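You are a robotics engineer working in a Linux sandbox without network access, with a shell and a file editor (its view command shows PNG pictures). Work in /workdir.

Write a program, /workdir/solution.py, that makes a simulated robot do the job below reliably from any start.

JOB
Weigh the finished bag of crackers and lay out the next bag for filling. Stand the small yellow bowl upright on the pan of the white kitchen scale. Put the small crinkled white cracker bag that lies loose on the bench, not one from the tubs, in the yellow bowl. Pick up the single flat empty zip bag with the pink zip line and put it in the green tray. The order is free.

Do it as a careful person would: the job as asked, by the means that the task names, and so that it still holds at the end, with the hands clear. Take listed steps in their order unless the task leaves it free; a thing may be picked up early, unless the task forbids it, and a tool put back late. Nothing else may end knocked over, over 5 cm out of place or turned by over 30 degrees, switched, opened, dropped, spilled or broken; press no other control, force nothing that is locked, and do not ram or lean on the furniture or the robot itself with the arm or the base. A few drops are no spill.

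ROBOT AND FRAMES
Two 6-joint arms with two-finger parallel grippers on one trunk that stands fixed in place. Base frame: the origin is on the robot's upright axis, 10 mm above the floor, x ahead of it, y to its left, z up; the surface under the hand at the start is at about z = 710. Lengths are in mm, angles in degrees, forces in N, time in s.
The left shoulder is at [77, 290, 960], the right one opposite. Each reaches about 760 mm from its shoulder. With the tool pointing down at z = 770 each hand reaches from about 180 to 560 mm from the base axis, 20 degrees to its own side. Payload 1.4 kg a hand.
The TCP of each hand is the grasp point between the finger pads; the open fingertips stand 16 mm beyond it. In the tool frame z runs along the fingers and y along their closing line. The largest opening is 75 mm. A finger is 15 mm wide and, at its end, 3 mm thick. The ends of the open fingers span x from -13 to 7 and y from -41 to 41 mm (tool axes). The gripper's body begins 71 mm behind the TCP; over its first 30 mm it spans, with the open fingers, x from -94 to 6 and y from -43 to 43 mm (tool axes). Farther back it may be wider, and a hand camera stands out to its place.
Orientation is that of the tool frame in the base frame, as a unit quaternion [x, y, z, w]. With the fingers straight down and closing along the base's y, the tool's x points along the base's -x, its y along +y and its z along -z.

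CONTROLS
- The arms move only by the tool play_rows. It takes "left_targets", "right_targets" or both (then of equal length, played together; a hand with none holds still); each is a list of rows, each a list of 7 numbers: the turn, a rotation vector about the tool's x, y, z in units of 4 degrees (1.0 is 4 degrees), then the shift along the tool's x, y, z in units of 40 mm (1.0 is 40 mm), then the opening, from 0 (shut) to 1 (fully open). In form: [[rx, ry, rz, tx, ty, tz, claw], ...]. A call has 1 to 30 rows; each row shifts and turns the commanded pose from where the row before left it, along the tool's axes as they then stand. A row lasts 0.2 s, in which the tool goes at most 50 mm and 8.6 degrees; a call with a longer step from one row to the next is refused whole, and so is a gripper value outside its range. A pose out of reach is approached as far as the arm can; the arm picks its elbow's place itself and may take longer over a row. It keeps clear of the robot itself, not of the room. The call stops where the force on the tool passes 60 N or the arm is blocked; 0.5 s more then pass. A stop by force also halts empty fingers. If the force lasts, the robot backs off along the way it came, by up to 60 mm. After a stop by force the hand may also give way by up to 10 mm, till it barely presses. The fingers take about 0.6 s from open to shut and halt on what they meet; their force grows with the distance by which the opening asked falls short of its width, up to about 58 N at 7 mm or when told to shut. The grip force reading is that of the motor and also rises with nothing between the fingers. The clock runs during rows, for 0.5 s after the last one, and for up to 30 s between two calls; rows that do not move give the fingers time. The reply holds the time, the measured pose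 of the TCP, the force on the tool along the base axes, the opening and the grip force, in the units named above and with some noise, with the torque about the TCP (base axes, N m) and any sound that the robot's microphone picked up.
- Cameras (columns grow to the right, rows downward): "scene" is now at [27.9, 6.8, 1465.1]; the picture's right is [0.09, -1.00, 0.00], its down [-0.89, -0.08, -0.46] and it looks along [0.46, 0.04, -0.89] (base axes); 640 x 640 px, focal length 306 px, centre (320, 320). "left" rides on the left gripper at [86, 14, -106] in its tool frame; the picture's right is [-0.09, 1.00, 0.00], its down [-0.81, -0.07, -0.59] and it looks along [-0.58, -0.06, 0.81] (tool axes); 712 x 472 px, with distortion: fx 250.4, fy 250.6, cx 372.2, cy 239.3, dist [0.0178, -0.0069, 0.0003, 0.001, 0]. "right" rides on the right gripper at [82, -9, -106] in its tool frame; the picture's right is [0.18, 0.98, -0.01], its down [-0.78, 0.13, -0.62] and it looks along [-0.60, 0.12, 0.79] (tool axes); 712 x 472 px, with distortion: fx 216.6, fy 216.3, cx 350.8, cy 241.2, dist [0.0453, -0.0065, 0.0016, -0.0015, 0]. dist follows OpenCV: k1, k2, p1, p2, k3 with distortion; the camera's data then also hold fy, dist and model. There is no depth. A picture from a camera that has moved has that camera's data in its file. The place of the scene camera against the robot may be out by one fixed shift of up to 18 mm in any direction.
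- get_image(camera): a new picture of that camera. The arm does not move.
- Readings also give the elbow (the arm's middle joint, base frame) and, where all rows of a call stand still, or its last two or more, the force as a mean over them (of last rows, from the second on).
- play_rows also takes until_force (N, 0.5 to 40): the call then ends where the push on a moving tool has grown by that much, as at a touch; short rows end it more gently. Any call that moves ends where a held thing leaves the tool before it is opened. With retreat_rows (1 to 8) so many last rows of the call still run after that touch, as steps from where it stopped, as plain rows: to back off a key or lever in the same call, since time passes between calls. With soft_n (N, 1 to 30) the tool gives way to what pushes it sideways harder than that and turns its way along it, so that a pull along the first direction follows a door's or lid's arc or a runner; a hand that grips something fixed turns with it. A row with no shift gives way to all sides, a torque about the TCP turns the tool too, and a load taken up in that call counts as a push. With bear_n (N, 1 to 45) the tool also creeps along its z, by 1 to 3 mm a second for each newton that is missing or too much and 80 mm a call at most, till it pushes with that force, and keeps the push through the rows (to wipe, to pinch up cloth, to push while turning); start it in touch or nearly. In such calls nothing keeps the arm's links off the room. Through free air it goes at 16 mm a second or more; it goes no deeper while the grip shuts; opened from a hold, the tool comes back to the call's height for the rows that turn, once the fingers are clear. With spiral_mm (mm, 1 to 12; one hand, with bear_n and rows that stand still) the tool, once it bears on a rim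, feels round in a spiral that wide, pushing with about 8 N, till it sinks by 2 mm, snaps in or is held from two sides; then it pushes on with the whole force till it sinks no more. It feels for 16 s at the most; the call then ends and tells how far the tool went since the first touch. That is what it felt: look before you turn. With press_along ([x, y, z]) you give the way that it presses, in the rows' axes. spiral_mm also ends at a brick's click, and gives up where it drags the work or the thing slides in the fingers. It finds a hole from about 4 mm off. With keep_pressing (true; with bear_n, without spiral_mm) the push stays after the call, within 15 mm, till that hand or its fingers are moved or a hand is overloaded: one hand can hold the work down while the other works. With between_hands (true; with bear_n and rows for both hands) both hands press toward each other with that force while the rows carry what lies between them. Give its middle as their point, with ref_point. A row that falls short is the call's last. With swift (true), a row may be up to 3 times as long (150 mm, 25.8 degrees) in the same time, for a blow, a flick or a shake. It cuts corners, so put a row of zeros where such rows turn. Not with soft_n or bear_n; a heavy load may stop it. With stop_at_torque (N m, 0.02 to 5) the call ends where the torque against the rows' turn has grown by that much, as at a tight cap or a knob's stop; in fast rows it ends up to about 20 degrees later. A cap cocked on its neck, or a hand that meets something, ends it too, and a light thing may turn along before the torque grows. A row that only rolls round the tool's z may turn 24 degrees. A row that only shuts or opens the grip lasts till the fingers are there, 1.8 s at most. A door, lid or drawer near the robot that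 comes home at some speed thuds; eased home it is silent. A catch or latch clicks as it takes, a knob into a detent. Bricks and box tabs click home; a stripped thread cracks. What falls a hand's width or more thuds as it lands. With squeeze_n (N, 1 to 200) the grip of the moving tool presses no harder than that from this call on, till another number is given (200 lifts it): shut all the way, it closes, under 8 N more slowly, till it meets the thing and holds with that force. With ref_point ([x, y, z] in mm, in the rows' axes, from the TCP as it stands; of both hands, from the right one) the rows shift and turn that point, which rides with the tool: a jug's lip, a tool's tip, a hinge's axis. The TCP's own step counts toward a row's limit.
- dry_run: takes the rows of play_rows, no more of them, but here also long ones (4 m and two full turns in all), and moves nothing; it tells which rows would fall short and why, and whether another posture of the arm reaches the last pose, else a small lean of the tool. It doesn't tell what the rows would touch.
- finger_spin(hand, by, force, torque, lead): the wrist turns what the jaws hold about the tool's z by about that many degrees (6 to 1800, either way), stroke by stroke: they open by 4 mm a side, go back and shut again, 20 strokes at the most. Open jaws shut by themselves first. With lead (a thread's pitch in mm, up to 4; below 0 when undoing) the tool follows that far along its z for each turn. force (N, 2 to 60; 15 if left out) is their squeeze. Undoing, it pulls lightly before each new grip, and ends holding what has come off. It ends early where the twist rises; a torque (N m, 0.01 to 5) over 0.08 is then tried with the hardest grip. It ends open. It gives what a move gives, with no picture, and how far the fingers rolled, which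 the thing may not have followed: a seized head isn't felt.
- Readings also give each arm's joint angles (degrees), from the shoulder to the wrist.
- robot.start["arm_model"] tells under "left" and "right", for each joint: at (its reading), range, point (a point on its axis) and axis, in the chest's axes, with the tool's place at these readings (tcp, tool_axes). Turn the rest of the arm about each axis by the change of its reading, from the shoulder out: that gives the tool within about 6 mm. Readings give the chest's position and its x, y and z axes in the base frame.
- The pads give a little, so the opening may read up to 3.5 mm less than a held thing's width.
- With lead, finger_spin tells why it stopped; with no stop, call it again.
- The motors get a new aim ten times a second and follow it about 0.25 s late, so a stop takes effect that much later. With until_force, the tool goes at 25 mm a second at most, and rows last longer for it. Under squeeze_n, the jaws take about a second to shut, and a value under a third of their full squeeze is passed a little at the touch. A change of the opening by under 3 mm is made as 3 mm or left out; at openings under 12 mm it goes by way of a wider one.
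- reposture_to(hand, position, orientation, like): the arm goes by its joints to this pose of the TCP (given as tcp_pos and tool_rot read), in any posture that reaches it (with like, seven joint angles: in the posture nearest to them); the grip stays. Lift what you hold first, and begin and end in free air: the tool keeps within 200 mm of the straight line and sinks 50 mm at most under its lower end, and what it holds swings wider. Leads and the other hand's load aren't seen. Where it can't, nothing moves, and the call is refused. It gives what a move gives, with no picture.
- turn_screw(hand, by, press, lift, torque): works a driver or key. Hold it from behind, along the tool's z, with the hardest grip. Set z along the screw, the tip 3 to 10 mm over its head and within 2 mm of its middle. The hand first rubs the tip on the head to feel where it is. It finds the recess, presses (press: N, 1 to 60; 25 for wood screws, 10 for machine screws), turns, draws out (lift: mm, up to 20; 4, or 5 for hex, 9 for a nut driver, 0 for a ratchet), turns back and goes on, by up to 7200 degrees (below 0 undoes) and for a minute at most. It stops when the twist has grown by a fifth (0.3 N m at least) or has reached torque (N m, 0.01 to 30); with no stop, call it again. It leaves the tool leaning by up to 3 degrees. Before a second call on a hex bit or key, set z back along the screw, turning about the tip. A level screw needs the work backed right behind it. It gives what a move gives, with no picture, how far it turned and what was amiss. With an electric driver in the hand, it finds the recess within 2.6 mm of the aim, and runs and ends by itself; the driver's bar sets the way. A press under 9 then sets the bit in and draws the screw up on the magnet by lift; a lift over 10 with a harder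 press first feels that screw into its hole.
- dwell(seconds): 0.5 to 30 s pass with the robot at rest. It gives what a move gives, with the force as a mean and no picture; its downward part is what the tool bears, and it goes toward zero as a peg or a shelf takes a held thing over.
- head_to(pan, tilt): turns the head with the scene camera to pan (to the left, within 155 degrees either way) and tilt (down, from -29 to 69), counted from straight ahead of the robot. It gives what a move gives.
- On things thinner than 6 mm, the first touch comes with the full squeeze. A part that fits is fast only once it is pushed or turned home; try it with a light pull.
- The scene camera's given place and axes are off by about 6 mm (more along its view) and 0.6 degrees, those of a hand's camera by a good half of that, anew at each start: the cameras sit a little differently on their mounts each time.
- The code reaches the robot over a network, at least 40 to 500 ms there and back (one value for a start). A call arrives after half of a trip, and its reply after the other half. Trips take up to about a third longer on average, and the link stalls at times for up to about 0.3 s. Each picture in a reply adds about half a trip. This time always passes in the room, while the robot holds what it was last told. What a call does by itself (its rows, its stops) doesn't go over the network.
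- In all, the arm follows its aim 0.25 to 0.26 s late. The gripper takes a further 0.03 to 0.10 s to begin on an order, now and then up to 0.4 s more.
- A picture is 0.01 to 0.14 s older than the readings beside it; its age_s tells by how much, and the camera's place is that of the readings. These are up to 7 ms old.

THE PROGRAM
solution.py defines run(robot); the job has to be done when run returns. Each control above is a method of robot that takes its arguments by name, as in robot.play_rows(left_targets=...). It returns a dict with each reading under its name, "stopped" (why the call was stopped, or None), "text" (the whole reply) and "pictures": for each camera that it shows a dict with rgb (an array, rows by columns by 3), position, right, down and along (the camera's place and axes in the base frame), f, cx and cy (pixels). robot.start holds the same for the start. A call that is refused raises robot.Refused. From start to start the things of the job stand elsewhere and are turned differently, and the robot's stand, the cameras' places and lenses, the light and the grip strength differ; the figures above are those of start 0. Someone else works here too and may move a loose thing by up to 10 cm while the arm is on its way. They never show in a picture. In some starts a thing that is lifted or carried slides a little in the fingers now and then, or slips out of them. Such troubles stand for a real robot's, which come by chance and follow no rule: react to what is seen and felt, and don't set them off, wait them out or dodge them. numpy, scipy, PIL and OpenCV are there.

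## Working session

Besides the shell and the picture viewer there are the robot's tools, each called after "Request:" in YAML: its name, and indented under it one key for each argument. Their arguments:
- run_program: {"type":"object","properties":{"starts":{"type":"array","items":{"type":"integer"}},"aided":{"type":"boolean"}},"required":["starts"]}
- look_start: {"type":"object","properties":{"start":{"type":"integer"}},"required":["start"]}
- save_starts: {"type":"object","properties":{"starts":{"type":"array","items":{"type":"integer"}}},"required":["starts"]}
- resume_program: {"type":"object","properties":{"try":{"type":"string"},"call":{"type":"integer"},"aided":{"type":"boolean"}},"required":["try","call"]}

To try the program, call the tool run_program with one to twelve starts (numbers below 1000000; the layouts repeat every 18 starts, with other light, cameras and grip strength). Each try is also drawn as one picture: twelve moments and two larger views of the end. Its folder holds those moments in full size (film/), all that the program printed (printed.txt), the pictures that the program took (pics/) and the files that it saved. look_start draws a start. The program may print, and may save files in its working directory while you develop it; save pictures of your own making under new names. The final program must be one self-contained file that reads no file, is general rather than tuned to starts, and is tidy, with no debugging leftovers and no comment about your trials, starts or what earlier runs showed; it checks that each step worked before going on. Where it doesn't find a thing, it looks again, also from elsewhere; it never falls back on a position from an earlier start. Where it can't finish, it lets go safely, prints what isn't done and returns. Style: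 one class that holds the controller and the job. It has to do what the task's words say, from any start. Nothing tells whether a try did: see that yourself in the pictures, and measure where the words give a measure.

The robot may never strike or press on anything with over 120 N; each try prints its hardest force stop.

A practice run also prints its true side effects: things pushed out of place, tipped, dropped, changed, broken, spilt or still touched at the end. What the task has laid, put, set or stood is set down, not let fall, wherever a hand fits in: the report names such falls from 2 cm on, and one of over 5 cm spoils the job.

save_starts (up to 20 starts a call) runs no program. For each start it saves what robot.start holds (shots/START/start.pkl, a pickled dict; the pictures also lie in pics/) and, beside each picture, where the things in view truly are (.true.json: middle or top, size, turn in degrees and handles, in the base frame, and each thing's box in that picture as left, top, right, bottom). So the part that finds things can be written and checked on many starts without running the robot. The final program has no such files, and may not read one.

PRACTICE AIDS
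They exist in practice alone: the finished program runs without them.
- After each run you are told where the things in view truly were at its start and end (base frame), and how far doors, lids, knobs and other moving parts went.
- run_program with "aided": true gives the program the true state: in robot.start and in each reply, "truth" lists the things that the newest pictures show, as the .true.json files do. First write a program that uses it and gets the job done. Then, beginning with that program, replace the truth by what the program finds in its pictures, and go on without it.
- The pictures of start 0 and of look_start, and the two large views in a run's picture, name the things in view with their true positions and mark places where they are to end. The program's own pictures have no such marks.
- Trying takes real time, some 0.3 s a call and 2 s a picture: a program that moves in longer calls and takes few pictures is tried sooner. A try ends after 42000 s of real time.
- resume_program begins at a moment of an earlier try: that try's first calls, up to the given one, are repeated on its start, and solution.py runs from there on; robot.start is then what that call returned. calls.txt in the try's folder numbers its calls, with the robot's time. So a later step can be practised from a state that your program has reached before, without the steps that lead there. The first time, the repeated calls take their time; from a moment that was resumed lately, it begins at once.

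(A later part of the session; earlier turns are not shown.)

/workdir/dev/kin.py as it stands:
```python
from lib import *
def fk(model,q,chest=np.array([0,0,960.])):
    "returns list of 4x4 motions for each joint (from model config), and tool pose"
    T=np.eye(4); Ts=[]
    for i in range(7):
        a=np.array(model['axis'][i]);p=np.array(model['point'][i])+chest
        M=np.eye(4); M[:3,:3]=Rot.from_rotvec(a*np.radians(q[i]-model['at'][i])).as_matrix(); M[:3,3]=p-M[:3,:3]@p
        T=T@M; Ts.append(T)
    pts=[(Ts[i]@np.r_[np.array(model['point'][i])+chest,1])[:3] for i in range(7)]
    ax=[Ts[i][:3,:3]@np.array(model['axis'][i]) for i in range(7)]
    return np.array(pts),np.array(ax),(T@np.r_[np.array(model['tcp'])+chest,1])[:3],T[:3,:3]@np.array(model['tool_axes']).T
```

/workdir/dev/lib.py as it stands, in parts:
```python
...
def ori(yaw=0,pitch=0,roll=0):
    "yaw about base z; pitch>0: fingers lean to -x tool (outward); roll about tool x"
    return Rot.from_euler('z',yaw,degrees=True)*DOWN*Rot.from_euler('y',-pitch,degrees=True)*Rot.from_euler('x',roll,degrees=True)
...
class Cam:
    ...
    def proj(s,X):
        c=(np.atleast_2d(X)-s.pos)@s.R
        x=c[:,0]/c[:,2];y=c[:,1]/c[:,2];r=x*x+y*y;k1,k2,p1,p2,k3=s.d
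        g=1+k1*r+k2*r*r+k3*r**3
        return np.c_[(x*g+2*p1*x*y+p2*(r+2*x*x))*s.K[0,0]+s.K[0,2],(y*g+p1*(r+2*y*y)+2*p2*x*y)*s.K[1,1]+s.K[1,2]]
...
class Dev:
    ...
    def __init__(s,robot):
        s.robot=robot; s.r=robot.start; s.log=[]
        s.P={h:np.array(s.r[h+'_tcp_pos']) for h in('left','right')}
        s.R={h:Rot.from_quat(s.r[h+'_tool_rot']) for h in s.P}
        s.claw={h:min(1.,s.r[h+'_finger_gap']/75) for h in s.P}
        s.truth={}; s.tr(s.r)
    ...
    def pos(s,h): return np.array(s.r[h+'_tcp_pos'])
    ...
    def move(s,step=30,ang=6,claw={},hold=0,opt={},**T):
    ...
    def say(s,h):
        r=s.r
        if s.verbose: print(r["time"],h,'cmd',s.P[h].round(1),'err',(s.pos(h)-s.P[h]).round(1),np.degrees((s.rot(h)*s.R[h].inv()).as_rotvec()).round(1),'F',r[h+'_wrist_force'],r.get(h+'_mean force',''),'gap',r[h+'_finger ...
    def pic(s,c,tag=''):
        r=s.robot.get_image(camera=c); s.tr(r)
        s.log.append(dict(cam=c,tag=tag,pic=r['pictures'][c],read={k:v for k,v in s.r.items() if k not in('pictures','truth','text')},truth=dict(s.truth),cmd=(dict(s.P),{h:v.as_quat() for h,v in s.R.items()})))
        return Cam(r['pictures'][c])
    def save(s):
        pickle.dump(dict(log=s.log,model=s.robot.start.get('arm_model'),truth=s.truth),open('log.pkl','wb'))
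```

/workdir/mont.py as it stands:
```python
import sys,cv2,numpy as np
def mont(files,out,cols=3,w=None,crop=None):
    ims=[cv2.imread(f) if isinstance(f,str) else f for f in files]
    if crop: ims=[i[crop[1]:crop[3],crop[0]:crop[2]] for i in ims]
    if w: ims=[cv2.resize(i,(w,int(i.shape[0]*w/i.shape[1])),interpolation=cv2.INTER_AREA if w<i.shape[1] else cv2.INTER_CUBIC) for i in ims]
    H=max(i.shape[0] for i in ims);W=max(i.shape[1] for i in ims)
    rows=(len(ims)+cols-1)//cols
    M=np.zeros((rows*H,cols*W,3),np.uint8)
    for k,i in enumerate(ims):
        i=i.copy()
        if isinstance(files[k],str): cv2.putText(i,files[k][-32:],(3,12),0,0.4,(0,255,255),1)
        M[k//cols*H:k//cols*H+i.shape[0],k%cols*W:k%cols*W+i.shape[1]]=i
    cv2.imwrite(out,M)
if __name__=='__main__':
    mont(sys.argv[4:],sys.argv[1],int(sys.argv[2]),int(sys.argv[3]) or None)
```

View /workdir/tmp/a.png

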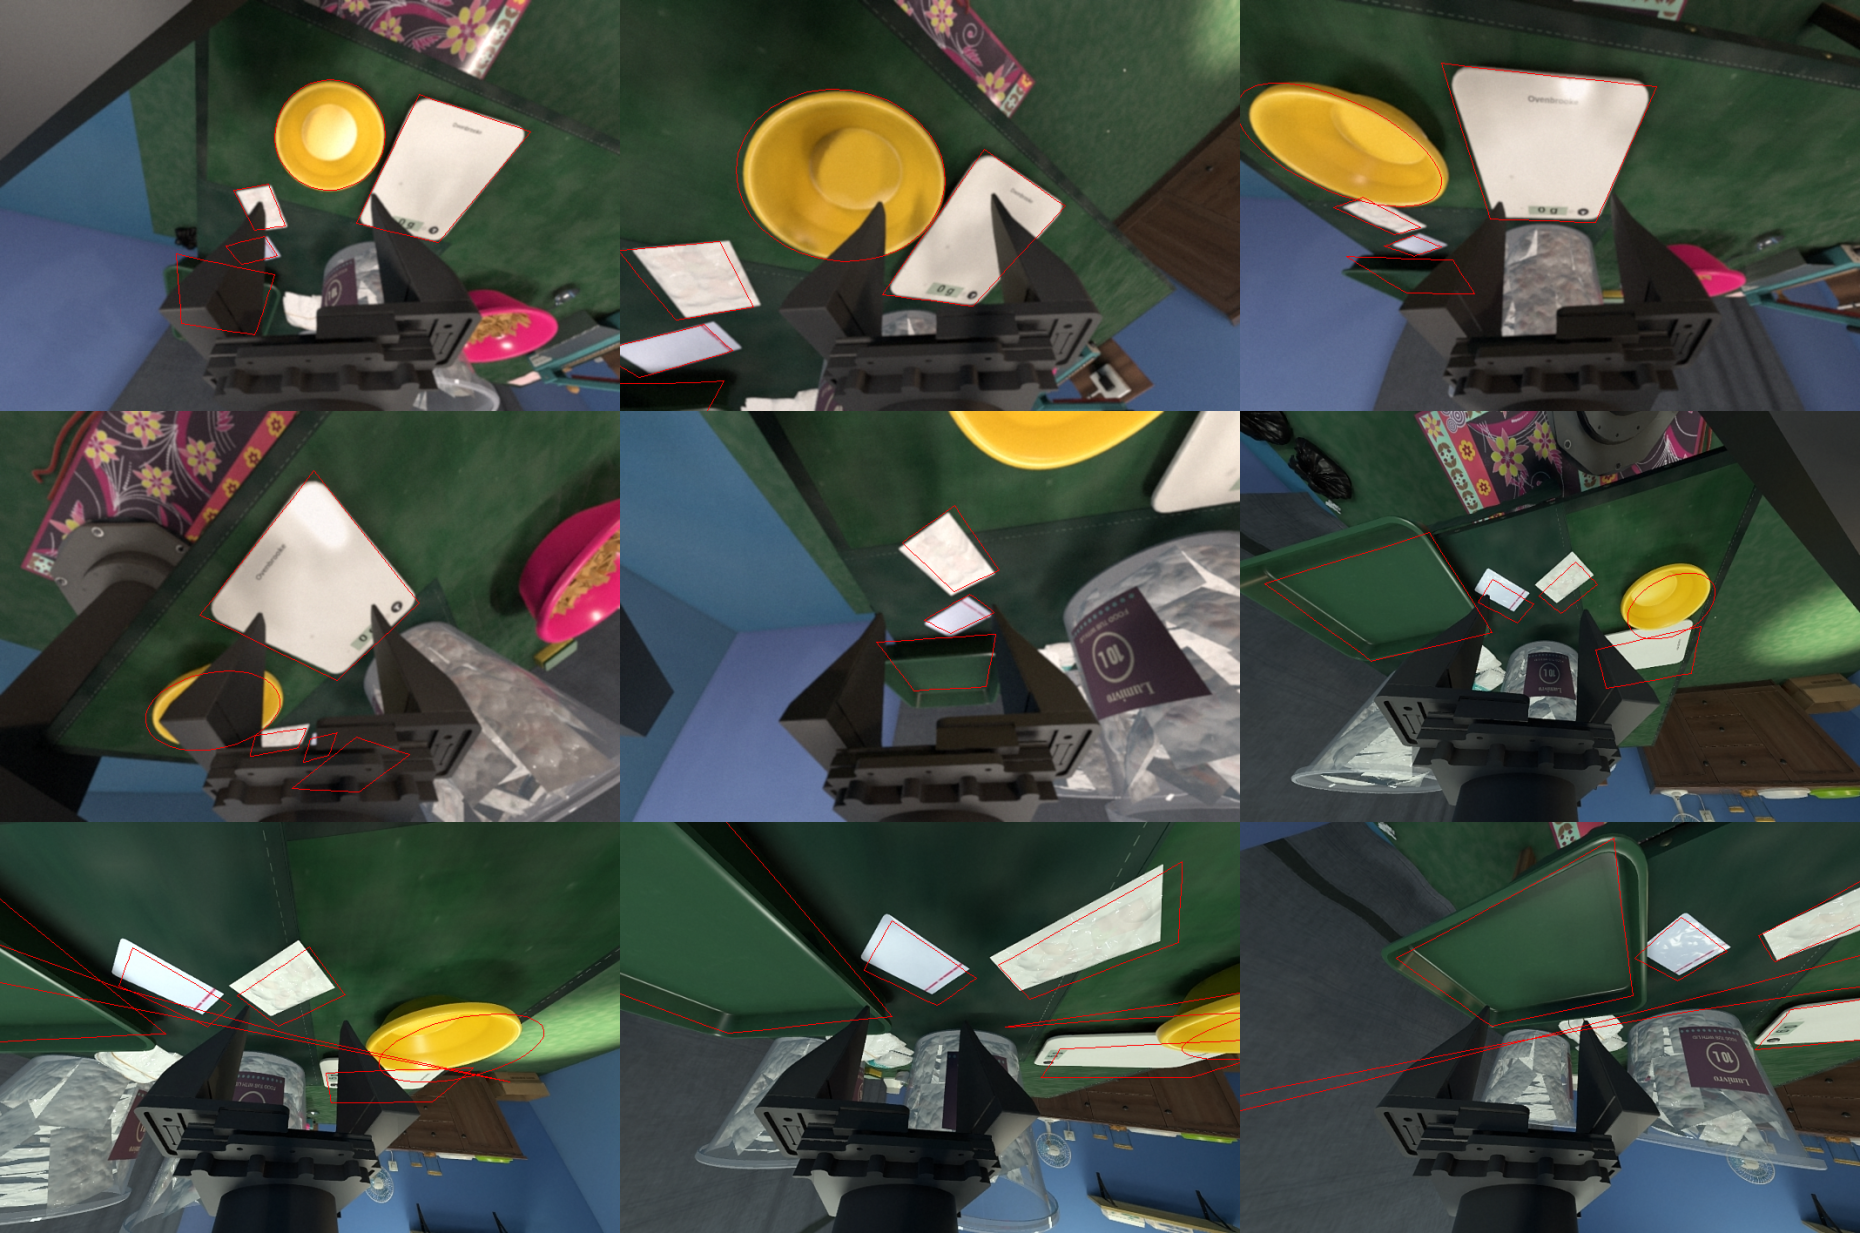

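```bash
cd /workdir; cat > dev/e3.py <<'E'
def run(robot):
    d=Dev(robot)
    d.move(left=([270,400,1000],ori()),right=([270,-400,1000],ori()),hold=2)
    d.pic('scene','park')
    T=d.truth
    z=T['small yellow bowl']['foot_top_z'][0]
    C=np.array(T['empty zip bag']['own_corners']); zp=C.mean(0); e=C[1]-C[0]; yaw=np.degrees(np.arctan2(e[1],e[0]))
    tr=np.array(T['green tray']['top'])
    def Z(): print('   ',{k:T['empty zip bag'][k] for k in('centre','own_corners','top_z','lies_open')})
    R=ori(yaw,15)
    d.move(right=([330,-150,z+200],R),left=([300,50,z+110],ori(-30,25)),claw={'right':.6})
    d.move(right=(zp+[-5,0,35],R),hold=2); d.pic('right')
    d.move(right=(zp+[-5,0,0],R),step=3,opt=dict(until_force=5)); d.pic('right'); d.pic('left'); Z()
    d.r=robot.play_rows(right_targets=[[0,0,0,0,0,0,.6]]*5,bear_n=4); d.say('right'); d.pic('right')
    d.r=robot.play_rows(right_targets=[[0,0,0,0,0,0,c] for c in (.5,.4,.3,.2,.1,0,0,0)],bear_n=4); d.say('right'); d.pic('right'); d.pic('left'); Z()
    d.P['right']=d.pos('right'); d.claw['right']=0
    d.move(right=(zp+[-20,0,130],R),step=15,hold=2); d.pic('right'); d.pic('left'); Z()
    R=ori(0,20)
    d.move(right=(tr+[-20,0,130],R),step=20); d.pic('right')
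    d.move(right=(tr+[-20,0,30],R),step=5,opt=dict(until_force=8)); d.pic('right'); Z()
    d.move(right=(d.P['right'],R),claw={'right':.7},hold=3); d.pic('right'); Z()
    d.move(right=(tr+[-60,0,150],R),step=20); d.pic('right'); Z()
    d.save()
E
cat dev/lib.py dev/e3.py > solution.py
```

```text
(no output)
```

Request:
run_program:
  starts: [0]
  aided: true

```text
start 0: the program ran to its end; ended at 30 s after 24 calls; force stops 0; side effects: none; picture: runs/006_start0/film.png
truly, at the start (base frame, mm): small yellow bowl middle [313.0, 155.0, 734.0], turned 42.0 degrees; kitchen scale pan top [439.0, 282.0, 728.0], turned 49.0 degrees; fresh cracker bag middle [383.0, -12.0, 720.0], turned -104.0 degrees; weighing bowl top [313.0, 155.0, 714.0], turned 42.0 degrees; empty zip bag middle [473.0, -99.0, 711.0], its own corners [[437.0, -142.0, 711.0], [499.0, -149.0, 711.0], [509.0, -58.0, 711.0], [448.0, -51.0, 711.0]], 100% lying open; green tray top [599.0, -285.0, 714.0], turned 136.0 degrees; mixed cracker bag middle [550.0, 84.0, 863.0], turned -85.0 degrees; mixed cracker bag middle [560.0, 160.0, 876.0], turned -121.0 degrees; mixed cracker bag middle [585.0, 101.0, 908.0], turned 110.0 degrees; mixed cracker bag middle [559.0, 142.0, 811.0], turned -128.0 degrees; mixed cracker bag middle [588.0, 31.0, 890.0], turned 16.0 degrees; mixed cracker bag middle [606.0, 125.0, 898.0], turned -135.0 degrees; kitchen scale middle [452.0, 270.0, 719.0], turned 49.0 degrees; mixed cracker bag middle [620.0, 195.0, 899.0], turned -154.0 degrees; mixed cracker bag middle [598.0, 12.0, 851.0], turned 154.0 degrees; mixed cracker bag middle [628.0, 75.0, 897.0], turned -41.0 degrees
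truly, at the end (base frame, mm): small yellow bowl middle [313.0, 155.0, 734.0], turned 42.0 degrees; kitchen scale pan top [439.0, 282.0, 728.0], turned 49.0 degrees; fresh cracker bag middle [383.0, -12.0, 720.0], turned -104.0 degrees; weighing bowl top [313.0, 155.0, 714.0], turned 42.0 degrees; empty zip bag middle [473.0, -99.0, 711.0], its own corners [[437.0, -142.0, 711.0], [499.0, -149.0, 711.0], [509.0, -58.0, 711.0], [448.0, -51.0, 711.0]], 100% lying open; green tray top [599.0, -285.0, 714.0], turned 136.0 degrees; green tray middle [599.0, -285.0, 733.0], turned 136.0 degrees; mixed cracker bag middle [550.0, 84.0, 863.0], turned -85.0 degrees; mixed cracker bag middle [557.0, 71.0, 813.0], turned -68.0 degrees; banded zip bag bundle middle [694.0, -105.0, 742.0], turned -21.0 degrees; hanging edge of the table cloth middle [446.0, -247.0, 653.0], its own corners [[289.0, -95.0, 491.0], [612.0, -410.0, 665.0], [613.0, -410.0, 690.0], [280.0, -83.0, 690.0]], 37% lying open; mixed cracker bag middle [559.0, 142.0, 811.0], turned -128.0 degrees; kitchen scale middle [452.0, 270.0, 719.0], turned 49.0 degrees; mixed cracker bag middle [567.0, 102.0, 744.0], turned 16.0 degrees; mixed cracker bag middle [560.0, 160.0, 876.0], turned -121.0 degrees; mixed cracker bag middle [576.0, 41.0, 759.0], turned -47.0 degrees
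truly, parts that move: kitchen scale tare button slides from 0 (shut) to 2 (open) mm: -0 at the start, -0 to -0 on the way, -0 at the end
0.4] [0.  0.5 0.2] F [-3.8, -3.2, -1.1]  gap 45.0 0.1 
6.6 left cmd [300.  50. 820.] err [-2.6  1.4  0.8] [-0.2  0.4 -0.1] F [0.5, 0.5, -0.3]  gap 74.9 0.0 
9.2 right cmd [ 468.2 -100.   746. ] err [-1.9 -2.   0.6] [-0.4  0.1 -0.2] F [-4.6, -1.1, 1.7] [-5.78, -1.89, 1.63] gap 45.0 0.0 
10.6 right cmd [ 468.2 -100.   711. ] err [-1.9 -1.4 32.4] [-0.4 -0.1 -0.2] F [-0.2, -0.6, -0.7]  gap 45.0 0.1 stopped in row 3 (right hand): the force on the tool changed by as much as was asked; the commanded pose now lies on the row's line, as far along as the tool got
    {'centre': [473.0, -99.0, 711.0], 'own_corners': [[437.0, -142.0, 711.0], [499.0, -149.0, 711.0], [509.0, -58.0, 711.0], [448.0, -51.0, 711.0]], 'top_z': 712.0, 'lies_open': 1.0}
12.5 right cmd [ 466.4 -101.4  743.4] err [ 3.5 -0.1 -8.7] [ 0.2  0.1 -0.1] F [-7.0, -3.0, 2.7] [-6.18, -2.48, 2.21] gap 45.0 0.1 
15.0 right cmd [ 466.4 -101.4  743.4] err [  6.    0.6 -18.7] [0.3 0.1 0.3] F [-3.3, -2.0, 1.4] [-5.22, -2.05, 2.14] gap 0.0 44.5 
    {'centre': [473.0, -99.0, 711.0], 'own_corners': [[437.0, -142.0, 711.0], [499.0, -149.0, 711.0], [509.0, -58.0, 711.0], [448.0, -51.0, 711.0]], 'top_z': 712.0, 'lies_open': 1.0}
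17.9 right cmd [ 453.2 -100.   841. ] err [  1.8  -4.1 -11.1] [-0.4  1.   0.4] F [-0.3, -0.2, -1.6] [1.5, 0.24, -2.51] gap 0.0 44.9 
    {'centre': [473.0, -99.0, 711.0], 'own_corners': [[437.0, -142.0, 711.0], [499.0, -149.0, 711.0], [509.0, -58.0, 711.0], [448.0, -51.0, 711.0]], 'top_z': 712.0, 'lies_open': 1.0}
21.3 right cmd [ 579. -285.  844.] err [3.  0.1 1.1] [ 0.  -0.3  0. ] F [-10.8, 0.4, -1.1]  gap 0.0 44.2 
26.0 right cmd [ 579. -285.  744.] err [ 7.  -0.7  3.2] [ 0.1 -0.7 -0.1] F [3.1, 0.3, 0.5]  gap 0.0 44.4 
    {'centre': [473.0, -99.0, 711.0], 'own_corners': [[437.0, -142.0, 711.0], [499.0, -149.0, 711.0], [509.0, -58.0, 711.0], [448.0, -51.0, 711.0]], 'top_z': 712.0, 'lies_open': 1.0}
28.0 right cmd [ 579. -285.  744.] err [ 4.9 -0.6 -0.1] [ 0.2 -0.6 -0.1] F [0.6, 0.0, 0.5] [2.07, 0.22, 0.82] gap 52.2 0.0 
    {'centre': [473.0, -99.0, 711.0], 'own_corners': [[437.0, -142.0, 711.0], [499.0, -149.0, 711.0], [509.0, -58.0, 711.0], [448.0, -51.0, 711.0]], 'top_z': 712.0, 'lies_open': 1.0}
30.3 right cmd [ 539. -285.  864.] err [  2.8  -2.1 -12. ] [ 0.2  0.5 -0.1] F [-4.9, 0.8, -0.5]  gap 52.2 0.2 
    {'centre': [473.0, -99.0, 711.0], 'own_corners': [[437.0, -142.0, 711.0], [499.0, -149.0, 711.0], [509.0, -58.0, 711.0], [448.0, -51.0, 711.0]], 'top_z': 712.0, 'lies_open': 1.0}
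```

```bash
cd /workdir; python3 - <<'E'
s=open('dev/e3.py').read()
a=s.index("    d.move(right=(zp+[-5,0,0],R),step=3"); b=s.index("    d.move(right=(zp+[-20,0,130]")
s=s[:a]+'''    for h in (25,20,16,13,10,7,4,1):
        d.move(right=(zp+[-5,0,h],R),step=3,hold=3)
    d.pic('right'); d.pic('left'); Z()
    for c in (.4,.2,0):
        d.move(right=(d.P['right'],R),claw={'right':c},hold=2); d.pic('right')
    d.pic('left'); Z()
'''+s[b:]
open('dev/e3.py','w').write(s)
E
cat dev/lib.py dev/e3.py > solution.py
```

```text
(no output)
```

Request:
run_program:
  starts: [0]
  aided: true

```text
start 0: the program ran to its end; ended at 42 s after 33 calls; force stops 0; side effects: none; picture: runs/007_start0/film.png
truly, at the start (base frame, mm): small yellow bowl middle [313.0, 155.0, 734.0], turned 42.0 degrees; kitchen scale pan top [439.0, 282.0, 728.0], turned 49.0 degrees; fresh cracker bag middle [383.0, -12.0, 720.0], turned -104.0 degrees; weighing bowl top [313.0, 155.0, 714.0], turned 42.0 degrees; empty zip bag middle [473.0, -99.0, 711.0], its own corners [[437.0, -142.0, 711.0], [499.0, -149.0, 711.0], [509.0, -58.0, 711.0], [448.0, -51.0, 711.0]], 100% lying open; green tray top [599.0, -285.0, 714.0], turned 136.0 degrees; mixed cracker bag middle [550.0, 84.0, 863.0], turned -85.0 degrees; mixed cracker bag middle [560.0, 160.0, 876.0], turned -121.0 degrees; mixed cracker bag middle [585.0, 101.0, 908.0], turned 110.0 degrees; mixed cracker bag middle [559.0, 142.0, 811.0], turned -128.0 degrees; mixed cracker bag middle [588.0, 31.0, 890.0], turned 16.0 degrees; mixed cracker bag middle [606.0, 125.0, 898.0], turned -135.0 degrees; kitchen scale middle [452.0, 270.0, 719.0], turned 49.0 degrees; mixed cracker bag middle [620.0, 195.0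, 899.0], turned -154.0 degrees; mixed cracker bag middle [598.0, 12.0, 851.0], turned 154.0 degrees; mixed cracker bag middle [628.0, 75.0, 897.0], turned -41.0 degrees
truly, at the end (base frame, mm): small yellow bowl middle [313.0, 155.0, 734.0], turned 42.0 degrees; kitchen scale pan top [439.0, 282.0, 728.0], turned 49.0 degrees; fresh cracker bag middle [383.0, -12.0, 720.0], turned -104.0 degrees; weighing bowl top [313.0, 155.0, 714.0], turned 42.0 degrees; empty zip bag middle [478.0, -74.0, 711.0], its own corners [[442.0, -118.0, 711.0], [503.0, -125.0, 711.0], [514.0, -34.0, 711.0], [452.0, -27.0, 711.0]], 100% lying open; green tray top [599.0, -285.0, 714.0], turned 136.0 degrees; green tray middle [599.0, -285.0, 733.0], turned 136.0 degrees; mixed cracker bag middle [550.0, 84.0, 863.0], turned -85.0 degrees; mixed cracker bag middle [557.0, 71.0, 813.0], turned -68.0 degrees; banded zip bag bundle middle [694.0, -105.0, 742.0], turned -21.0 degrees; hanging edge of the table cloth middle [446.0, -247.0, 653.0], its own corners [[289.0, -95.0, 491.0], [612.0, -410.0, 665.0], [613.0, -410.0, 690.0], [280.0, -83.0, 690.0]], 37% lying open; mixed cracker bag middle [559.0, 142.0, 811.0], turned -128.0 degrees; kitchen scale middle [452.0, 270.0, 719.0], turned 49.0 degrees; mixed cracker bag middle [567.0, 102.0, 744.0], turned 16.0 degrees; mixed cracker bag middle [560.0, 160.0, 876.0], turned -121.0 degrees; mixed cracker bag middle [576.0, 41.0, 759.0], turned -47.0 degrees
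truly, parts that move: kitchen scale tare button slides from 0 (shut) to 2 (open) mm: -0 at the start, -0 to -0 on the way, -0 at the end
.1, 2.4] [-2.32, -0.87, 2.46] gap 45.0 0.1 
18.8 right cmd [ 468.2 -100.   718. ] err [1.9 0.6 5.9] [-0.2 -0.6 -0.2] F [-2.1, -1.1, 3.1] [-1.93, -0.22, 3.19] gap 45.0 0.7 
20.2 right cmd [ 468.2 -100.   715. ] err [1.9 0.6 8.8] [-0.2 -0.6 -0.2] F [-2.2, -0.4, 4.2] [-3.63, -1.34, 4.0] gap 45.0 0.1 
21.6 right cmd [ 468.2 -100.   712. ] err [ 1.9  0.7 11.7] [-0.2 -0.6 -0.2] F [-3.0, -1.4, 4.8] [-4.38, -1.54, 5.46] gap 45.0 0.4 
    {'centre': [474.0, -99.0, 711.0], 'own_corners': [[438.0, -142.0, 714.0], [499.0, -149.0, 711.0], [509.0, -58.0, 711.0], [448.0, -51.0, 711.0]], 'top_z': 714.0, 'lies_open': 1.0}
23.3 right cmd [ 468.2 -100.   712. ] err [ 3.6  1.4 11.7] [ 0.1 -1.  -0.2] F [-3.1, -1.7, 4.0] [-3.48, -1.24, 4.46] gap 30.2 0.1 
24.9 right cmd [ 468.2 -100.   712. ] err [ 4.1  1.3 11.4] [ 0.1 -1.  -0.2] F [-4.5, -1.6, 5.0] [-4.14, -1.61, 4.55] gap 15.1 0.2 
26.6 right cmd [ 468.2 -100.   712. ] err [ 6.1  2.1 11.1] [ 0.3 -1.5 -0.2] F [-2.4, -0.2, 2.3] [-1.51, -0.55, 3.33] gap 0.0 44.3 
    {'centre': [480.0, -73.0, 711.0], 'own_corners': [[445.0, -117.0, 712.0], [507.0, -123.0, 711.0], [515.0, -31.0, 711.0], [453.0, -26.0, 711.0]], 'top_z': 712.0, 'lies_open': 1.0}
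29.7 right cmd [ 453.2 -100.   841. ] err [-1.9 -4.1 -9.4] [-0.7  0.8 -0.1] F [1.1, 0.5, -1.8] [0.6, 0.25, -2.89] gap 0.0 43.7 
    {'centre': [478.0, -74.0, 711.0], 'own_corners': [[442.0, -118.0, 711.0], [503.0, -125.0, 711.0], [514.0, -34.0, 711.0], [452.0, -27.0, 711.0]], 'top_z': 712.0, 'lies_open': 1.0}
33.1 right cmd [ 579. -285.  844.] err [-1.1 -0.3  4.3] [-0.3 -0.5 -0.5] F [-10.0, 0.5, -0.3]  gap 0.0 44.6 
37.8 right cmd [ 579. -285.  744.] err [ 1.5 -1.3  7.3] [-0.4 -0.5 -0.4] F [-4.0, 1.0, 3.3]  gap 0.0 44.8 
    {'centre': [478.0, -74.0, 711.0], 'own_corners': [[442.0, -118.0, 711.0], [503.0, -125.0, 711.0], [514.0, -34.0, 711.0], [452.0, -27.0, 711.0]], 'top_z': 712.0, 'lies_open': 1.0}
39.8 right cmd [ 579. -285.  744.] err [ 1.3 -0.4  7.5] [-0.2 -0.5 -0.2] F [-2.7, 0.5, 1.5] [-2.73, -0.02, 1.69] gap 52.2 0.1 
    {'centre': [478.0, -74.0, 711.0], 'own_corners': [[442.0, -118.0, 711.0], [503.0, -125.0, 711.0], [514.0, -34.0, 711.0], [452.0, -27.0, 711.0]], 'top_z': 712.0, 'lies_open': 1.0}
41.9 right cmd [ 539. -285.  864.] err [ 0.6 -1.2 -5.8] [-0.3  0.5 -0.1] F [0.9, -0.7, -1.7]  gap 52.2 0.0 
    {'centre': [478.0, -74.0, 711.0], 'own_corners': [[442.0, -118.0, 711.0], [503.0, -125.0, 711.0], [514.0, -34.0, 711.0], [452.0, -27.0, 711.0]], 'top_z': 712.0, 'lies_open': 1.0}
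```

```bash
cd /workdir; head -18 runs/007_start0/printed.txt | tail -14; python3 mont.py tmp/a.png 4 480 $(ls runs/007_start0/pics/*.png | grep -v "000_\|scene" | tail -12)
```

```text
9.2 right cmd [ 468.2 -100.   746. ] err [-2.6 -2.   0.5] [-0.5  0.2 -0.3] F [-4.4, -1.0, 1.7] [-5.49, -1.87, 1.6] gap 45.0 0.0 
11.3 right cmd [ 468.2 -100.   736. ] err [ 0.6 -0.5  4.5] [-0.2 -0.4 -0.2] F [-2.6, -1.1, 2.1] [-3.3, -0.85, 1.96] gap 45.0 0.0 
12.9 right cmd [ 468.2 -100.   731. ] err [ 0.1 -0.1  2.7] [-0.3 -0.3 -0.2] F [-1.2, -1.1, 2.4] [-2.38, -0.84, 1.62] gap 45.0 0.0 
14.6 right cmd [ 468.2 -100.   727. ] err [ 0.6 -0.3  4.5] [-0.2 -0.3 -0.2] F [-2.4, -0.9, 2.5] [-2.59, -0.97, 1.77] gap 45.0 0.0 
16.0 right cmd [ 468.2 -100.   724. ] err [1.4 0.4 5.1] [-0.2 -0.5 -0.2] F [-2.4, -1.6, 2.1] [-2.22, -1.03, 2.15] gap 45.0 0.1 
17.4 right cmd [ 468.2 -100.   721. ] err [1.6 0.1 5.9] [-0.2 -0.5 -0.2] F [-1.2, -0.1, 2.4] [-2.32, -0.87, 2.46] gap 45.0 0.1 
18.8 right cmd [ 468.2 -100.   718. ] err [1.9 0.6 5.9] [-0.2 -0.6 -0.2] F [-2.1, -1.1, 3.1] [-1.93, -0.22, 3.19] gap 45.0 0.7 
20.2 right cmd [ 468.2 -100.   715. ] err [1.9 0.6 8.8] [-0.2 -0.6 -0.2] F [-2.2, -0.4, 4.2] [-3.63, -1.34, 4.0] gap 45.0 0.1 
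21.6 right cmd [ 468.2 -100.   712. ] err [ 1.9  0.7 11.7] [-0.2 -0.6 -0.2] F [-3.0, -1.4, 4.8] [-4.38, -1.54, 5.46] gap 45.0 0.4 
    {'centre': [474.0, -99.0, 711.0], 'own_corners': [[438.0, -142.0, 714.0], [499.0, -149.0, 711.0], [509.0, -58.0, 711.0], [448.0, -51.0, 711.0]], 'top_z': 714.0, 'lies_open': 1.0}
23.3 right cmd [ 468.2 -100.   712. ] err [ 3.6  1.4 11.7] [ 0.1 -1.  -0.2] F [-3.1, -1.7, 4.0] [-3.48, -1.24, 4.46] gap 30.2 0.1 
24.9 right cmd [ 468.2 -100.   712. ] err [ 4.1  1.3 11.4] [ 0.1 -1.  -0.2] F [-4.5, -1.6, 5.0] [-4.14, -1.61, 4.55] gap 15.1 0.2 
26.6 right cmd [ 468.2 -100.   712. ] err [ 6.1  2.1 11.1] [ 0.3 -1.5 -0.2] F [-2.4, -0.2, 2.3] [-1.51, -0.55, 3.33] gap 0.0 44.3 
    {'centre': [480.0, -73.0, 711.0], 'own_corners': [[445.0, -117.0, 712.0], [507.0, -123.0, 711.0], [515.0, -31.0, 711.0], [453.0, -26.0, 711.0]], 'top_z': 712.0, 'lies_open': 1.0}
```

View /workdir/tmp/a.png

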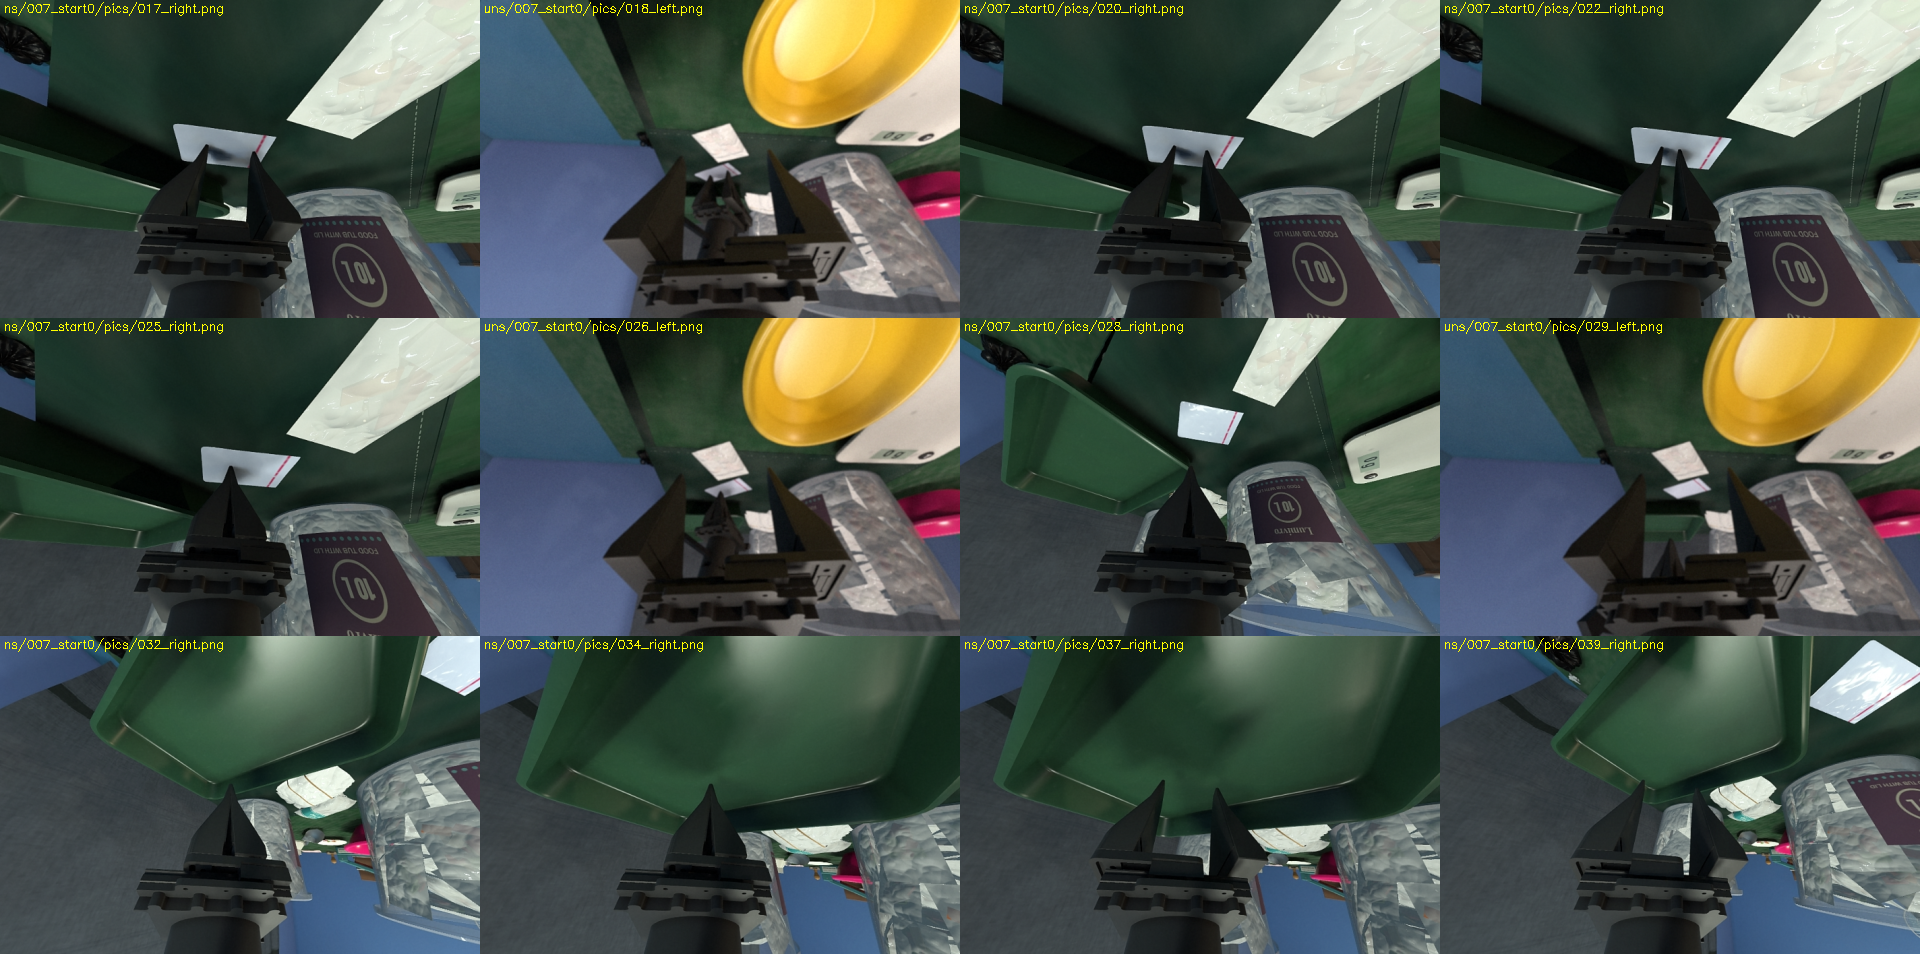

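```bash
cd /workdir; cat > dev/vis.py <<'E'
from kin import *
from scipy.ndimage import map_coordinates
from scipy.optimize import least_squares
import copy
def ring(r,z,n=48):
    a=np.linspace(0,2*np.pi,n,endpoint=False); return np.c_[r*np.cos(a),r*np.sin(a),np.full(n,z)]
def rrect(w,l,r,z,n=5):
    P=[]
    for k,(sx,sy) in enumerate([(1,1),(-1,1),(-1,-1),(1,-1)]):
        for a in np.linspace(0,np.pi/2,n)+k*np.pi/2: P.append([sx*(w/2-r)+r*np.cos(a),sy*(l/2-r)+r*np.sin(a),z])
    return np.array(P)
SH={'bowl':np.r_[ring(71,46.5),ring(38,0)],'scale':np.r_[rrect(170,220,18,17),rrect(166,216,18,6)],
    'cracker':np.r_[rrect(62,92,.5,10,2),rrect(25,50,5,19,2)],'zip':rrect(62,92,1,1,2)}
def place(P,x,y,z,yaw): return Rot.from_euler('z',yaw,degrees=True).apply(P)+[x,y,z]
def truth_poses(T):
    z=T['small yellow bowl']['foot_top_z'][0]; o={}
    for k,n in(('bowl','small yellow bowl'),('scale','kitchen scale'),('cracker','fresh cracker bag')):
        o[k]=[*T[n]['centre'][:2],z,T[n]['yaw']]
    C=np.array(T['empty zip bag']['own_corners']); e=C[2]+C[3]-C[0]-C[1]
    o['zip']=[*C.mean(0)[:2],z,np.degrees(np.arctan2(e[1],e[0]))-90]
    return o
def channels(rgb):
    f=cv2.GaussianBlur(rgb.astype(np.float32),(0,0),.8)
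    w=f.min(2); y=np.minimum(f[...,0],f[...,1]*1.3)
    return {'bowl':y-f[...,2],'scale':w,'cracker':w,'zip':w}
def hand_mask(c,p,R,gap,m=6):
    M=np.zeros(c.rgb.shape[:2],np.uint8); g=gap/2
    for s in(1,-1):
        P=np.array([[x,s*y,z] for x,y,z in [(7,g,16),(7,g+3,16),(-5,g,16),(-5,g+3,16),(7,g,-58),(7,g+36,-58),(-94,g,-58),(-94,g+36,-58),(-94,g+36,-68),(7,g+36,-68)]])
        cv2.fillConvexPoly(M,cv2.convexHull(c.proj(R.apply(P)+p).round().astype(np.int32)),1)
    P=np.array([[x,y,z] for x in(-94,-5) for y in(-48,48) for z in(-58,-115)])
    cv2.fillConvexPoly(M,cv2.convexHull(c.proj(R.apply(P)+p).round().astype(np.int32)),1)
    return cv2.dilate(M,np.ones((2*m+1,)*2,np.uint8)) if m else M
def outline(c,P,step=4):
    q=(P-c.pos)@c.R
    if (q[:,2]<15).any(): return None
    n=(q[:,:2]/q[:,2:]).astype(np.float32); H=cv2.convexHull(n,returnPoints=False).ravel()
    A=P[H];B=np.roll(A,-1,0); L=np.linalg.norm(B-A,axis=1); cum=np.r_[0,L.cumsum()]
    t=np.arange(step/2,cum[-1],step); i=np.searchsorted(cum,t)-1
    D=(B-A)[i]/L[i,None]; X=A[i]+D*(t-cum[i])[:,None]
    q=(X-c.pos)@c.R; ok=np.linalg.norm(q[:,:2],axis=1)<2.2*q[:,2]
    X=X[ok];D=D[ok]
    if not len(X): return None
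    u=c.proj(X); t=c.proj(X+D*.5)-u; t/=np.linalg.norm(t,axis=1)[:,None]
    return X,u,np.c_[t[:,1],-t[:,0]]
def edges(c,ch,mask,P,rng):
    o=outline(c,P)
    if o is None: return None
    X,u,n=o; s=np.arange(-rng-1,rng+1.01,.5)
    S=u[:,None]+n[:,None]*s[None,:,None]
    v=map_coordinates(ch,[S[...,1],S[...,0]],order=1,mode='nearest')
    g=v[:,:-4]-v[:,4:]; s=s[2:-2]; k=(g*np.exp(-.5*(s/rng)**2)).argmax(1); k=np.clip(k,3,len(s)-4); I=np.arange(len(k))
    w=np.clip(g[I[:,None],k[:,None]+np.arange(-3,4)]-.5*g[I,k][:,None],0,None)+1e-6
    off=(w*s[k[:,None]+np.arange(-3,4)]).sum(1)/w.sum(1)
    e=u+n*off[:,None]; H,W=ch.shape
    ok=(g[I,k]>15)&(e[:,0]>3)&(e[:,1]>3)&(e[:,0]<W-4)&(e[:,1]<H-4)
    if mask is not None:
        for z in(e,u): ok&=map_coordinates(mask,[z[:,1],z[:,0]],order=0,cval=1)==0
    return X[ok],e[ok],n[ok]
def moved(c,x,about):
    c2=copy.copy(c); R=Rot.from_rotvec(np.radians(x[3:6])).as_matrix()
    c2.pos=about+R@(c.pos-about)+x[:3]; c2.R=R@c.R; return c2
def pnp(e,poses,SH=SH):
    c=Cam(e['pic']); h=e['cam']; ch=channels(c.rgb); mask=None; about=c.pos
    if h!='scene':
        r=e['read']; about=np.array(r[h+'_tcp_pos']); mask=hand_mask(c,about,Rot.from_quat(r[h+'_tool_rot']),r[h+'_finger_gap'])
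    x=np.zeros(7)
    for rng in(25,16,10,6,4,4):
        E={k:edges(moved(c,x,about),ch[k],mask,place(SH[k],*poses[k]),rng) for k in poses}
        E={k:v for k,v in E.items() if v is not None}
        X,u,n=[np.concatenate([v[i] for v in E.values()]) for i in range(3)]
        f=lambda x:np.r_[((moved(c,x,about).proj(X)-u)*n).sum(1)+x[6],x/[10,10,10,4,4,4,.3]]
        s=least_squares(f,x,loss='cauchy',f_scale=rng/5); x=s.x
    return x,np.median(abs(s.fun)),len(X),moved(c,x,about),E,mask
E
cat > dev/s1.py <<'E'
import sys; sys.path[:0]=['/workdir','/workdir/dev']
from mont import *; from vis import *
np.set_printoptions(suppress=True,linewidth=200,formatter={'float':'{:6.1f}'.format})
for s in(0,4,7):
  L=pickle.load(open(f'runs/005_start{s}/log.pkl','rb')); ims=[]; po=truth_poses(L['truth'])
  for e in L['log']:
    x,r,n,c,E,m=pnp(e,po); h=e['cam']; dq=q=''
    if h!='scene':
        q=np.array(e['read'][h+'_joint angles']);pts,ax,p,R=fk(L['model'][h],q)
        J=np.r_[np.cross(ax,p-pts).T*np.pi/180,ax.T][:,[0,1,3,4,5,6]]; dq=np.linalg.solve(J,x[:6]); q=q[[0,1,3,4,5,6]].round().astype(int)
    print(s,h[0],x,'%.2f'%r,n,dq,q)
    im=c.rgb[:,:,::-1].copy()
    if m is not None: cv2.drawContours(im,cv2.findContours(cv2.erode(m,np.ones((13,13))),0,1)[0],-1,(255,255,0))
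    for k,v in E.items():
        for u in v[1]: cv2.circle(im,tuple(u.round().astype(int)),1,(0,0,255),-1)
    ims.append(im)
mont([ims[i] for i in(3,5,12,14)],'tmp/a.png',2)
E
python3 dev/s1.py
```

```text
0 s [   3.5    4.1    4.8   -0.1    0.4   -0.3    0.1] 0.18 456  
0 l [  -1.3    2.4    2.2   -0.4    0.3   -0.8    0.3] 0.26 317 [  -0.4   -0.5    0.1    0.4   -0.5   -1.2] [ 30  12 103  65  90  10]
0 l [  -1.4   -0.5    1.9   -0.8    0.6   -0.8    0.3] 0.27 385 [  -0.1   -0.4    0.1    0.2   -0.9   -1.2] [ 27  22 108  59 107  28]
0 l [  -1.3    0.2    3.0   -0.8    0.7   -0.8    0.4] 0.28 359 [  -0.3   -0.6    0.1    0.4   -0.8   -1.2] [ 27  28 113  48 107  28]
0 l [  -1.4   -0.6    1.7   -0.9    0.7   -0.8    0.3] 0.29 379 [  -0.1   -0.4    0.0    0.2   -0.9   -1.1] [ 27  23 109  58 107  28]
0 l [  -4.7    1.3    3.1   -0.4   -0.8   -0.8    0.5] 0.53 422 [  -0.6   -1.7    1.6   -0.4   -0.8   -1.2] [ -5  15 120  28  79 -33]
0 l [  -1.2    1.4    3.7   -0.5    0.1   -1.2    0.4] 0.12 178 [  -0.7   -1.1    0.2    0.8   -1.1   -1.7] [  6  11 131  19  95 -75]
0 l [  -0.8    4.4    0.9    0.1   -0.0   -1.1    0.4] 0.16 336 [  -0.4   -0.7    0.7    0.1   -0.2   -1.5] [ 37  16 102  52  88 -13]
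0 l [   0.1    7.6    0.3    0.5    0.3   -1.2    0.5] 0.14 176 [  -0.8   -0.6    0.8    0.4   -0.6   -1.9] [ 46  28 104  28  90   1]
0 l [  -1.2    1.7    2.1   -0.4    0.3   -1.1    0.3] 0.25 313 [  -0.3   -0.4    0.0    0.4   -0.5   -1.3] [ 30  13 102  65  90  10]
0 r [  -4.3    7.4    5.1    1.7   -3.9    0.8    0.2] 0.26 348 [   1.8   -4.0    3.8   -4.0    0.8    1.0] [34 24 87 69 90 14]
0 r [  -8.7    7.4    7.0    2.2   -3.8    0.6    0.1] 0.19 388 [   2.1   -4.4    5.4   -5.2    1.4    1.1] [43 29 95 42 93 13]
0 r [  -9.2    6.7    7.0    2.2   -4.0    0.7    0.1] 0.21 308 [   2.1   -4.4    6.2   -6.2    1.5    1.0] [ 43  36 102  26  93  13]
0 r [  -8.5    7.2    6.3    2.1   -3.9    0.7    0.1] 0.18 363 [   2.1   -4.3    5.5   -5.4    1.4    1.1] [43 30 96 41 93 13]
0 r [  -8.7    4.9   10.1    0.8   -4.4    0.7   -0.4] 0.36 338 [   1.6   -4.7    6.8   -6.4    1.5    0.3] [ 27  36 105  13  93   6]
0 r [  -3.7    7.3   10.4    0.6   -2.6    1.0   -0.4] 0.24 163 [   1.5   -2.6    2.3   -2.1    1.2    0.3] [ 37  34  99  33 104 -45]
0 r [ -12.4    2.3   11.6   -1.4   -5.2   -0.2   -0.2] 0.32 205 [   1.1   -7.3    9.0   -6.8    2.0    0.5] [  2  23 102  31  87  -8]
0 r [  -4.1    7.5    5.0    1.7   -3.9    0.8    0.2] 0.27 350 [   1.8   -3.9    3.7   -3.9    0.9    1.0] [34 23 88 69 90 14]
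4 s [   5.0    7.1   -2.0   -0.0    0.3    0.2   -0.0] 0.21 456  
4 l [  -0.6   -2.0   -0.4   -0.1   -2.1   -2.5    0.2] 0.20 320 [   1.2   -1.5    1.6   -1.9    1.0   -1.3] [31 12 99 69 90 10]
4 l [  -0.6   -2.1   -4.8   -0.9   -1.7   -2.4   -1.6] 0.42 272 [   0.8   -1.7    2.9   -3.7    0.2   -1.7] [ 27  22 104  63 107  28]
4 l [   0.6   -0.8   -1.6   -1.5   -0.5   -2.3   -0.6] 0.33 210 [  -0.0   -1.1    1.6   -2.3   -0.7   -2.5] [ 27  27 109  53 107  29]
4 l [  -0.3   -2.0   -4.9   -1.0   -1.6   -2.3   -1.7] 0.43 253 [   0.7   -1.6    2.8   -3.6    0.1   -1.7] [ 27  23 104  62 107  28]
4 l [  -1.4    3.3    3.8    1.5   -1.7   -2.5    0.3] 0.25 363 [  -0.1   -1.9    2.3   -1.7    0.4   -2.9] [ -8  34  87  42  78 -36]
4 l [  -1.9    0.6    8.7    1.7   -1.5   -1.9    0.9] 0.36 218 [   0.3   -2.4    2.4   -1.6    1.1   -2.1] [  0  28 102  31  93 -80]
4 l [   1.6   -2.2   -3.7   -0.4   -2.4   -2.5   -0.0] 0.25 235 [   0.8   -1.3    2.5   -3.3    0.8   -1.9] [ 37  16  99  56  88 -13]
4 l [   0.6    0.3    0.2    0.1   -2.5   -2.4    0.1] 0.16 134 [   0.5   -1.4    2.5   -2.9    0.8   -2.3] [38 31 96 34 88 -7]
4 l [  -1.0   -2.8   -0.5   -0.1   -2.1   -2.8    0.2] 0.21 320 [   1.4   -1.5    1.7   -2.0    1.0   -1.4] [31 13 98 69 90 10]
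4 r [   6.8    2.6    6.7   -3.7    3.3   -2.9    0.3] 0.24 278 [  -0.1    6.1   -9.4    8.1    1.2    2.8] [34 23 84 72 90 14]
4 r [   8.3   -5.2   -1.4   -3.5    4.3   -2.1    0.6] 0.38 289 [  -1.2    6.7  -11.4   10.3    0.1    0.9] [41 41 72 53 92 11]
4 r [   6.6   -9.5   -3.9   -2.7    3.9   -1.8   -0.0] 0.36 206 [  -1.6    4.3   -7.3    7.8   -0.4    0.3] [41 46 80 38 92 11]
4 r [   7.7   -5.1   -1.1   -3.8    4.4   -2.2    0.8] 0.42 298 [  -1.1    6.9  -11.9   10.9    0.2    1.1] [41 42 72 53 92 11]
4 r [   2.2   -2.9   -8.8   -0.8    3.5   -1.7   -2.2] 0.34 210 [  -0.6    4.2   -6.6    6.0   -0.2    1.3] [26 53 70 32 93  5]
4 r [   1.9   -6.6   -6.9   -1.8    3.4   -1.9    0.2] 0.24 168 [  -0.8    4.9   -8.1    7.3   -0.1    1.2] [ 34  54  60  52 104 -48]
4 r [   3.9    4.7   -6.9   -0.6    4.0   -1.6   -0.8] 0.22 88 [   0.5    6.6  -11.0    8.5    0.8    2.0] [ 9 48 59 50 90 -2]
4 r [   6.6    2.3    6.0   -3.8    3.3   -2.9    0.3] 0.24 277 [  -0.0    6.1   -9.4    8.1    1.3    2.8] [34 24 83 73 90 14]
7 s [  18.8    4.9    3.3   -0.1    0.8   -0.3   -0.0] 0.20 456  
7 l [  10.4   12.0   -4.7    2.2    1.5   -0.9   -0.4] 0.25 205 [  -2.0    3.1   -2.3    1.7    1.2   -2.9] [ 30  12 101  67  90  10]
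7 l [   3.9    7.7    2.9    2.7    0.8   -1.0    0.0] 0.19 326 [  -0.3    1.6   -2.5    2.6    2.1   -1.0] [ 30  38  81  70 107  30]
7 l [   4.0    8.4    2.9    2.6    0.9   -1.0    0.0] 0.28 259 [  -0.4    1.5   -2.5    2.7    2.0   -1.2] [ 29  42  85  62 107  31]
7 l [   4.2    8.4    2.4    2.6    0.9   -1.0    0.0] 0.21 306 [  -0.4    1.7   -2.5    2.6    2.1   -1.1] [ 29  39  81  70 107  31]
7 l [  -0.1    4.7   -2.6    2.1    1.8    0.0    0.3] 0.20 390 [   0.1    1.8   -2.8    3.1    1.8   -0.5] [  8  36  86  39  83 -20]
7 l [   0.1    4.1    3.0    2.7    0.9    0.8    1.5] 0.29 203 [   0.4    1.1   -2.3    2.9    2.5    0.4] [ 17  35  94  35  98 -64]
7 l [   6.1   10.8   -3.1    3.3    0.5   -0.1    0.1] 0.24 410 [  -0.9    1.9   -1.8    2.2    2.1   -1.4] [ 37  16 100  54  88 -13]
7 l [   5.6   11.2   -7.8    2.9    0.3    0.2    0.0] 0.27 177 [  -0.7    2.1   -2.4    2.5    1.7   -1.2] [39 52 62 46 88 -6]
7 l [   9.0   12.4   -3.7    1.4    1.7   -0.7   -0.4] 0.29 245 [  -2.4    2.5   -1.8    1.6    0.4   -3.1] [ 30  13 100  67  90  10]
7 r [   5.1   11.7    9.3   -0.5    0.6   -2.4   -0.3] 0.29 242 [   0.7    2.9   -6.2    4.0   -0.0    3.2] [35 24 85 72 90 14]
7 r [   0.3    6.5    5.9   -0.0    1.5   -1.7   -0.3] 0.58 396 [   0.4    2.2   -5.2    4.3   -0.2    2.2] [31 44 68 54 90  1]
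7 r [  -6.4    1.1    2.6    1.5   -1.9   -1.9   -0.2] 0.30 312 [   0.4   -3.5    6.1   -4.9    0.3    2.3] [30 49 77 38 90  1]
7 r [  -6.0    2.4    1.8    1.3   -1.7   -1.9   -0.2] 0.36 393 [   0.5   -3.5    5.8   -4.4    0.3    2.4] [30 45 68 52 90  0]
7 r [  -3.2    1.0    2.4    1.5   -1.5   -1.3   -2.2] 0.36 328 [  -0.1   -2.0    3.5   -3.4   -0.5    1.5] [13 41 96 19 88 -6]
7 r [  -3.2    0.1    9.2    0.1   -0.7   -2.1   -0.2] 0.34 198 [   0.4   -1.4    0.1    1.0    0.9    2.4] [ 23  35  96  32 100 -58]
7 r [  -0.0    7.7   -5.9    1.4   -2.8   -1.8   -1.7] 0.35 216 [   0.4   -2.3    5.7   -6.3   -0.9    2.8] [-11  31  86  39  82 -19]
7 r [   5.5   11.6    9.1   -0.4    0.6   -2.3   -0.3] 0.27 245 [   0.7    3.0   -6.1    3.9    0.0    3.1] [34 23 86 70 90 14]
```

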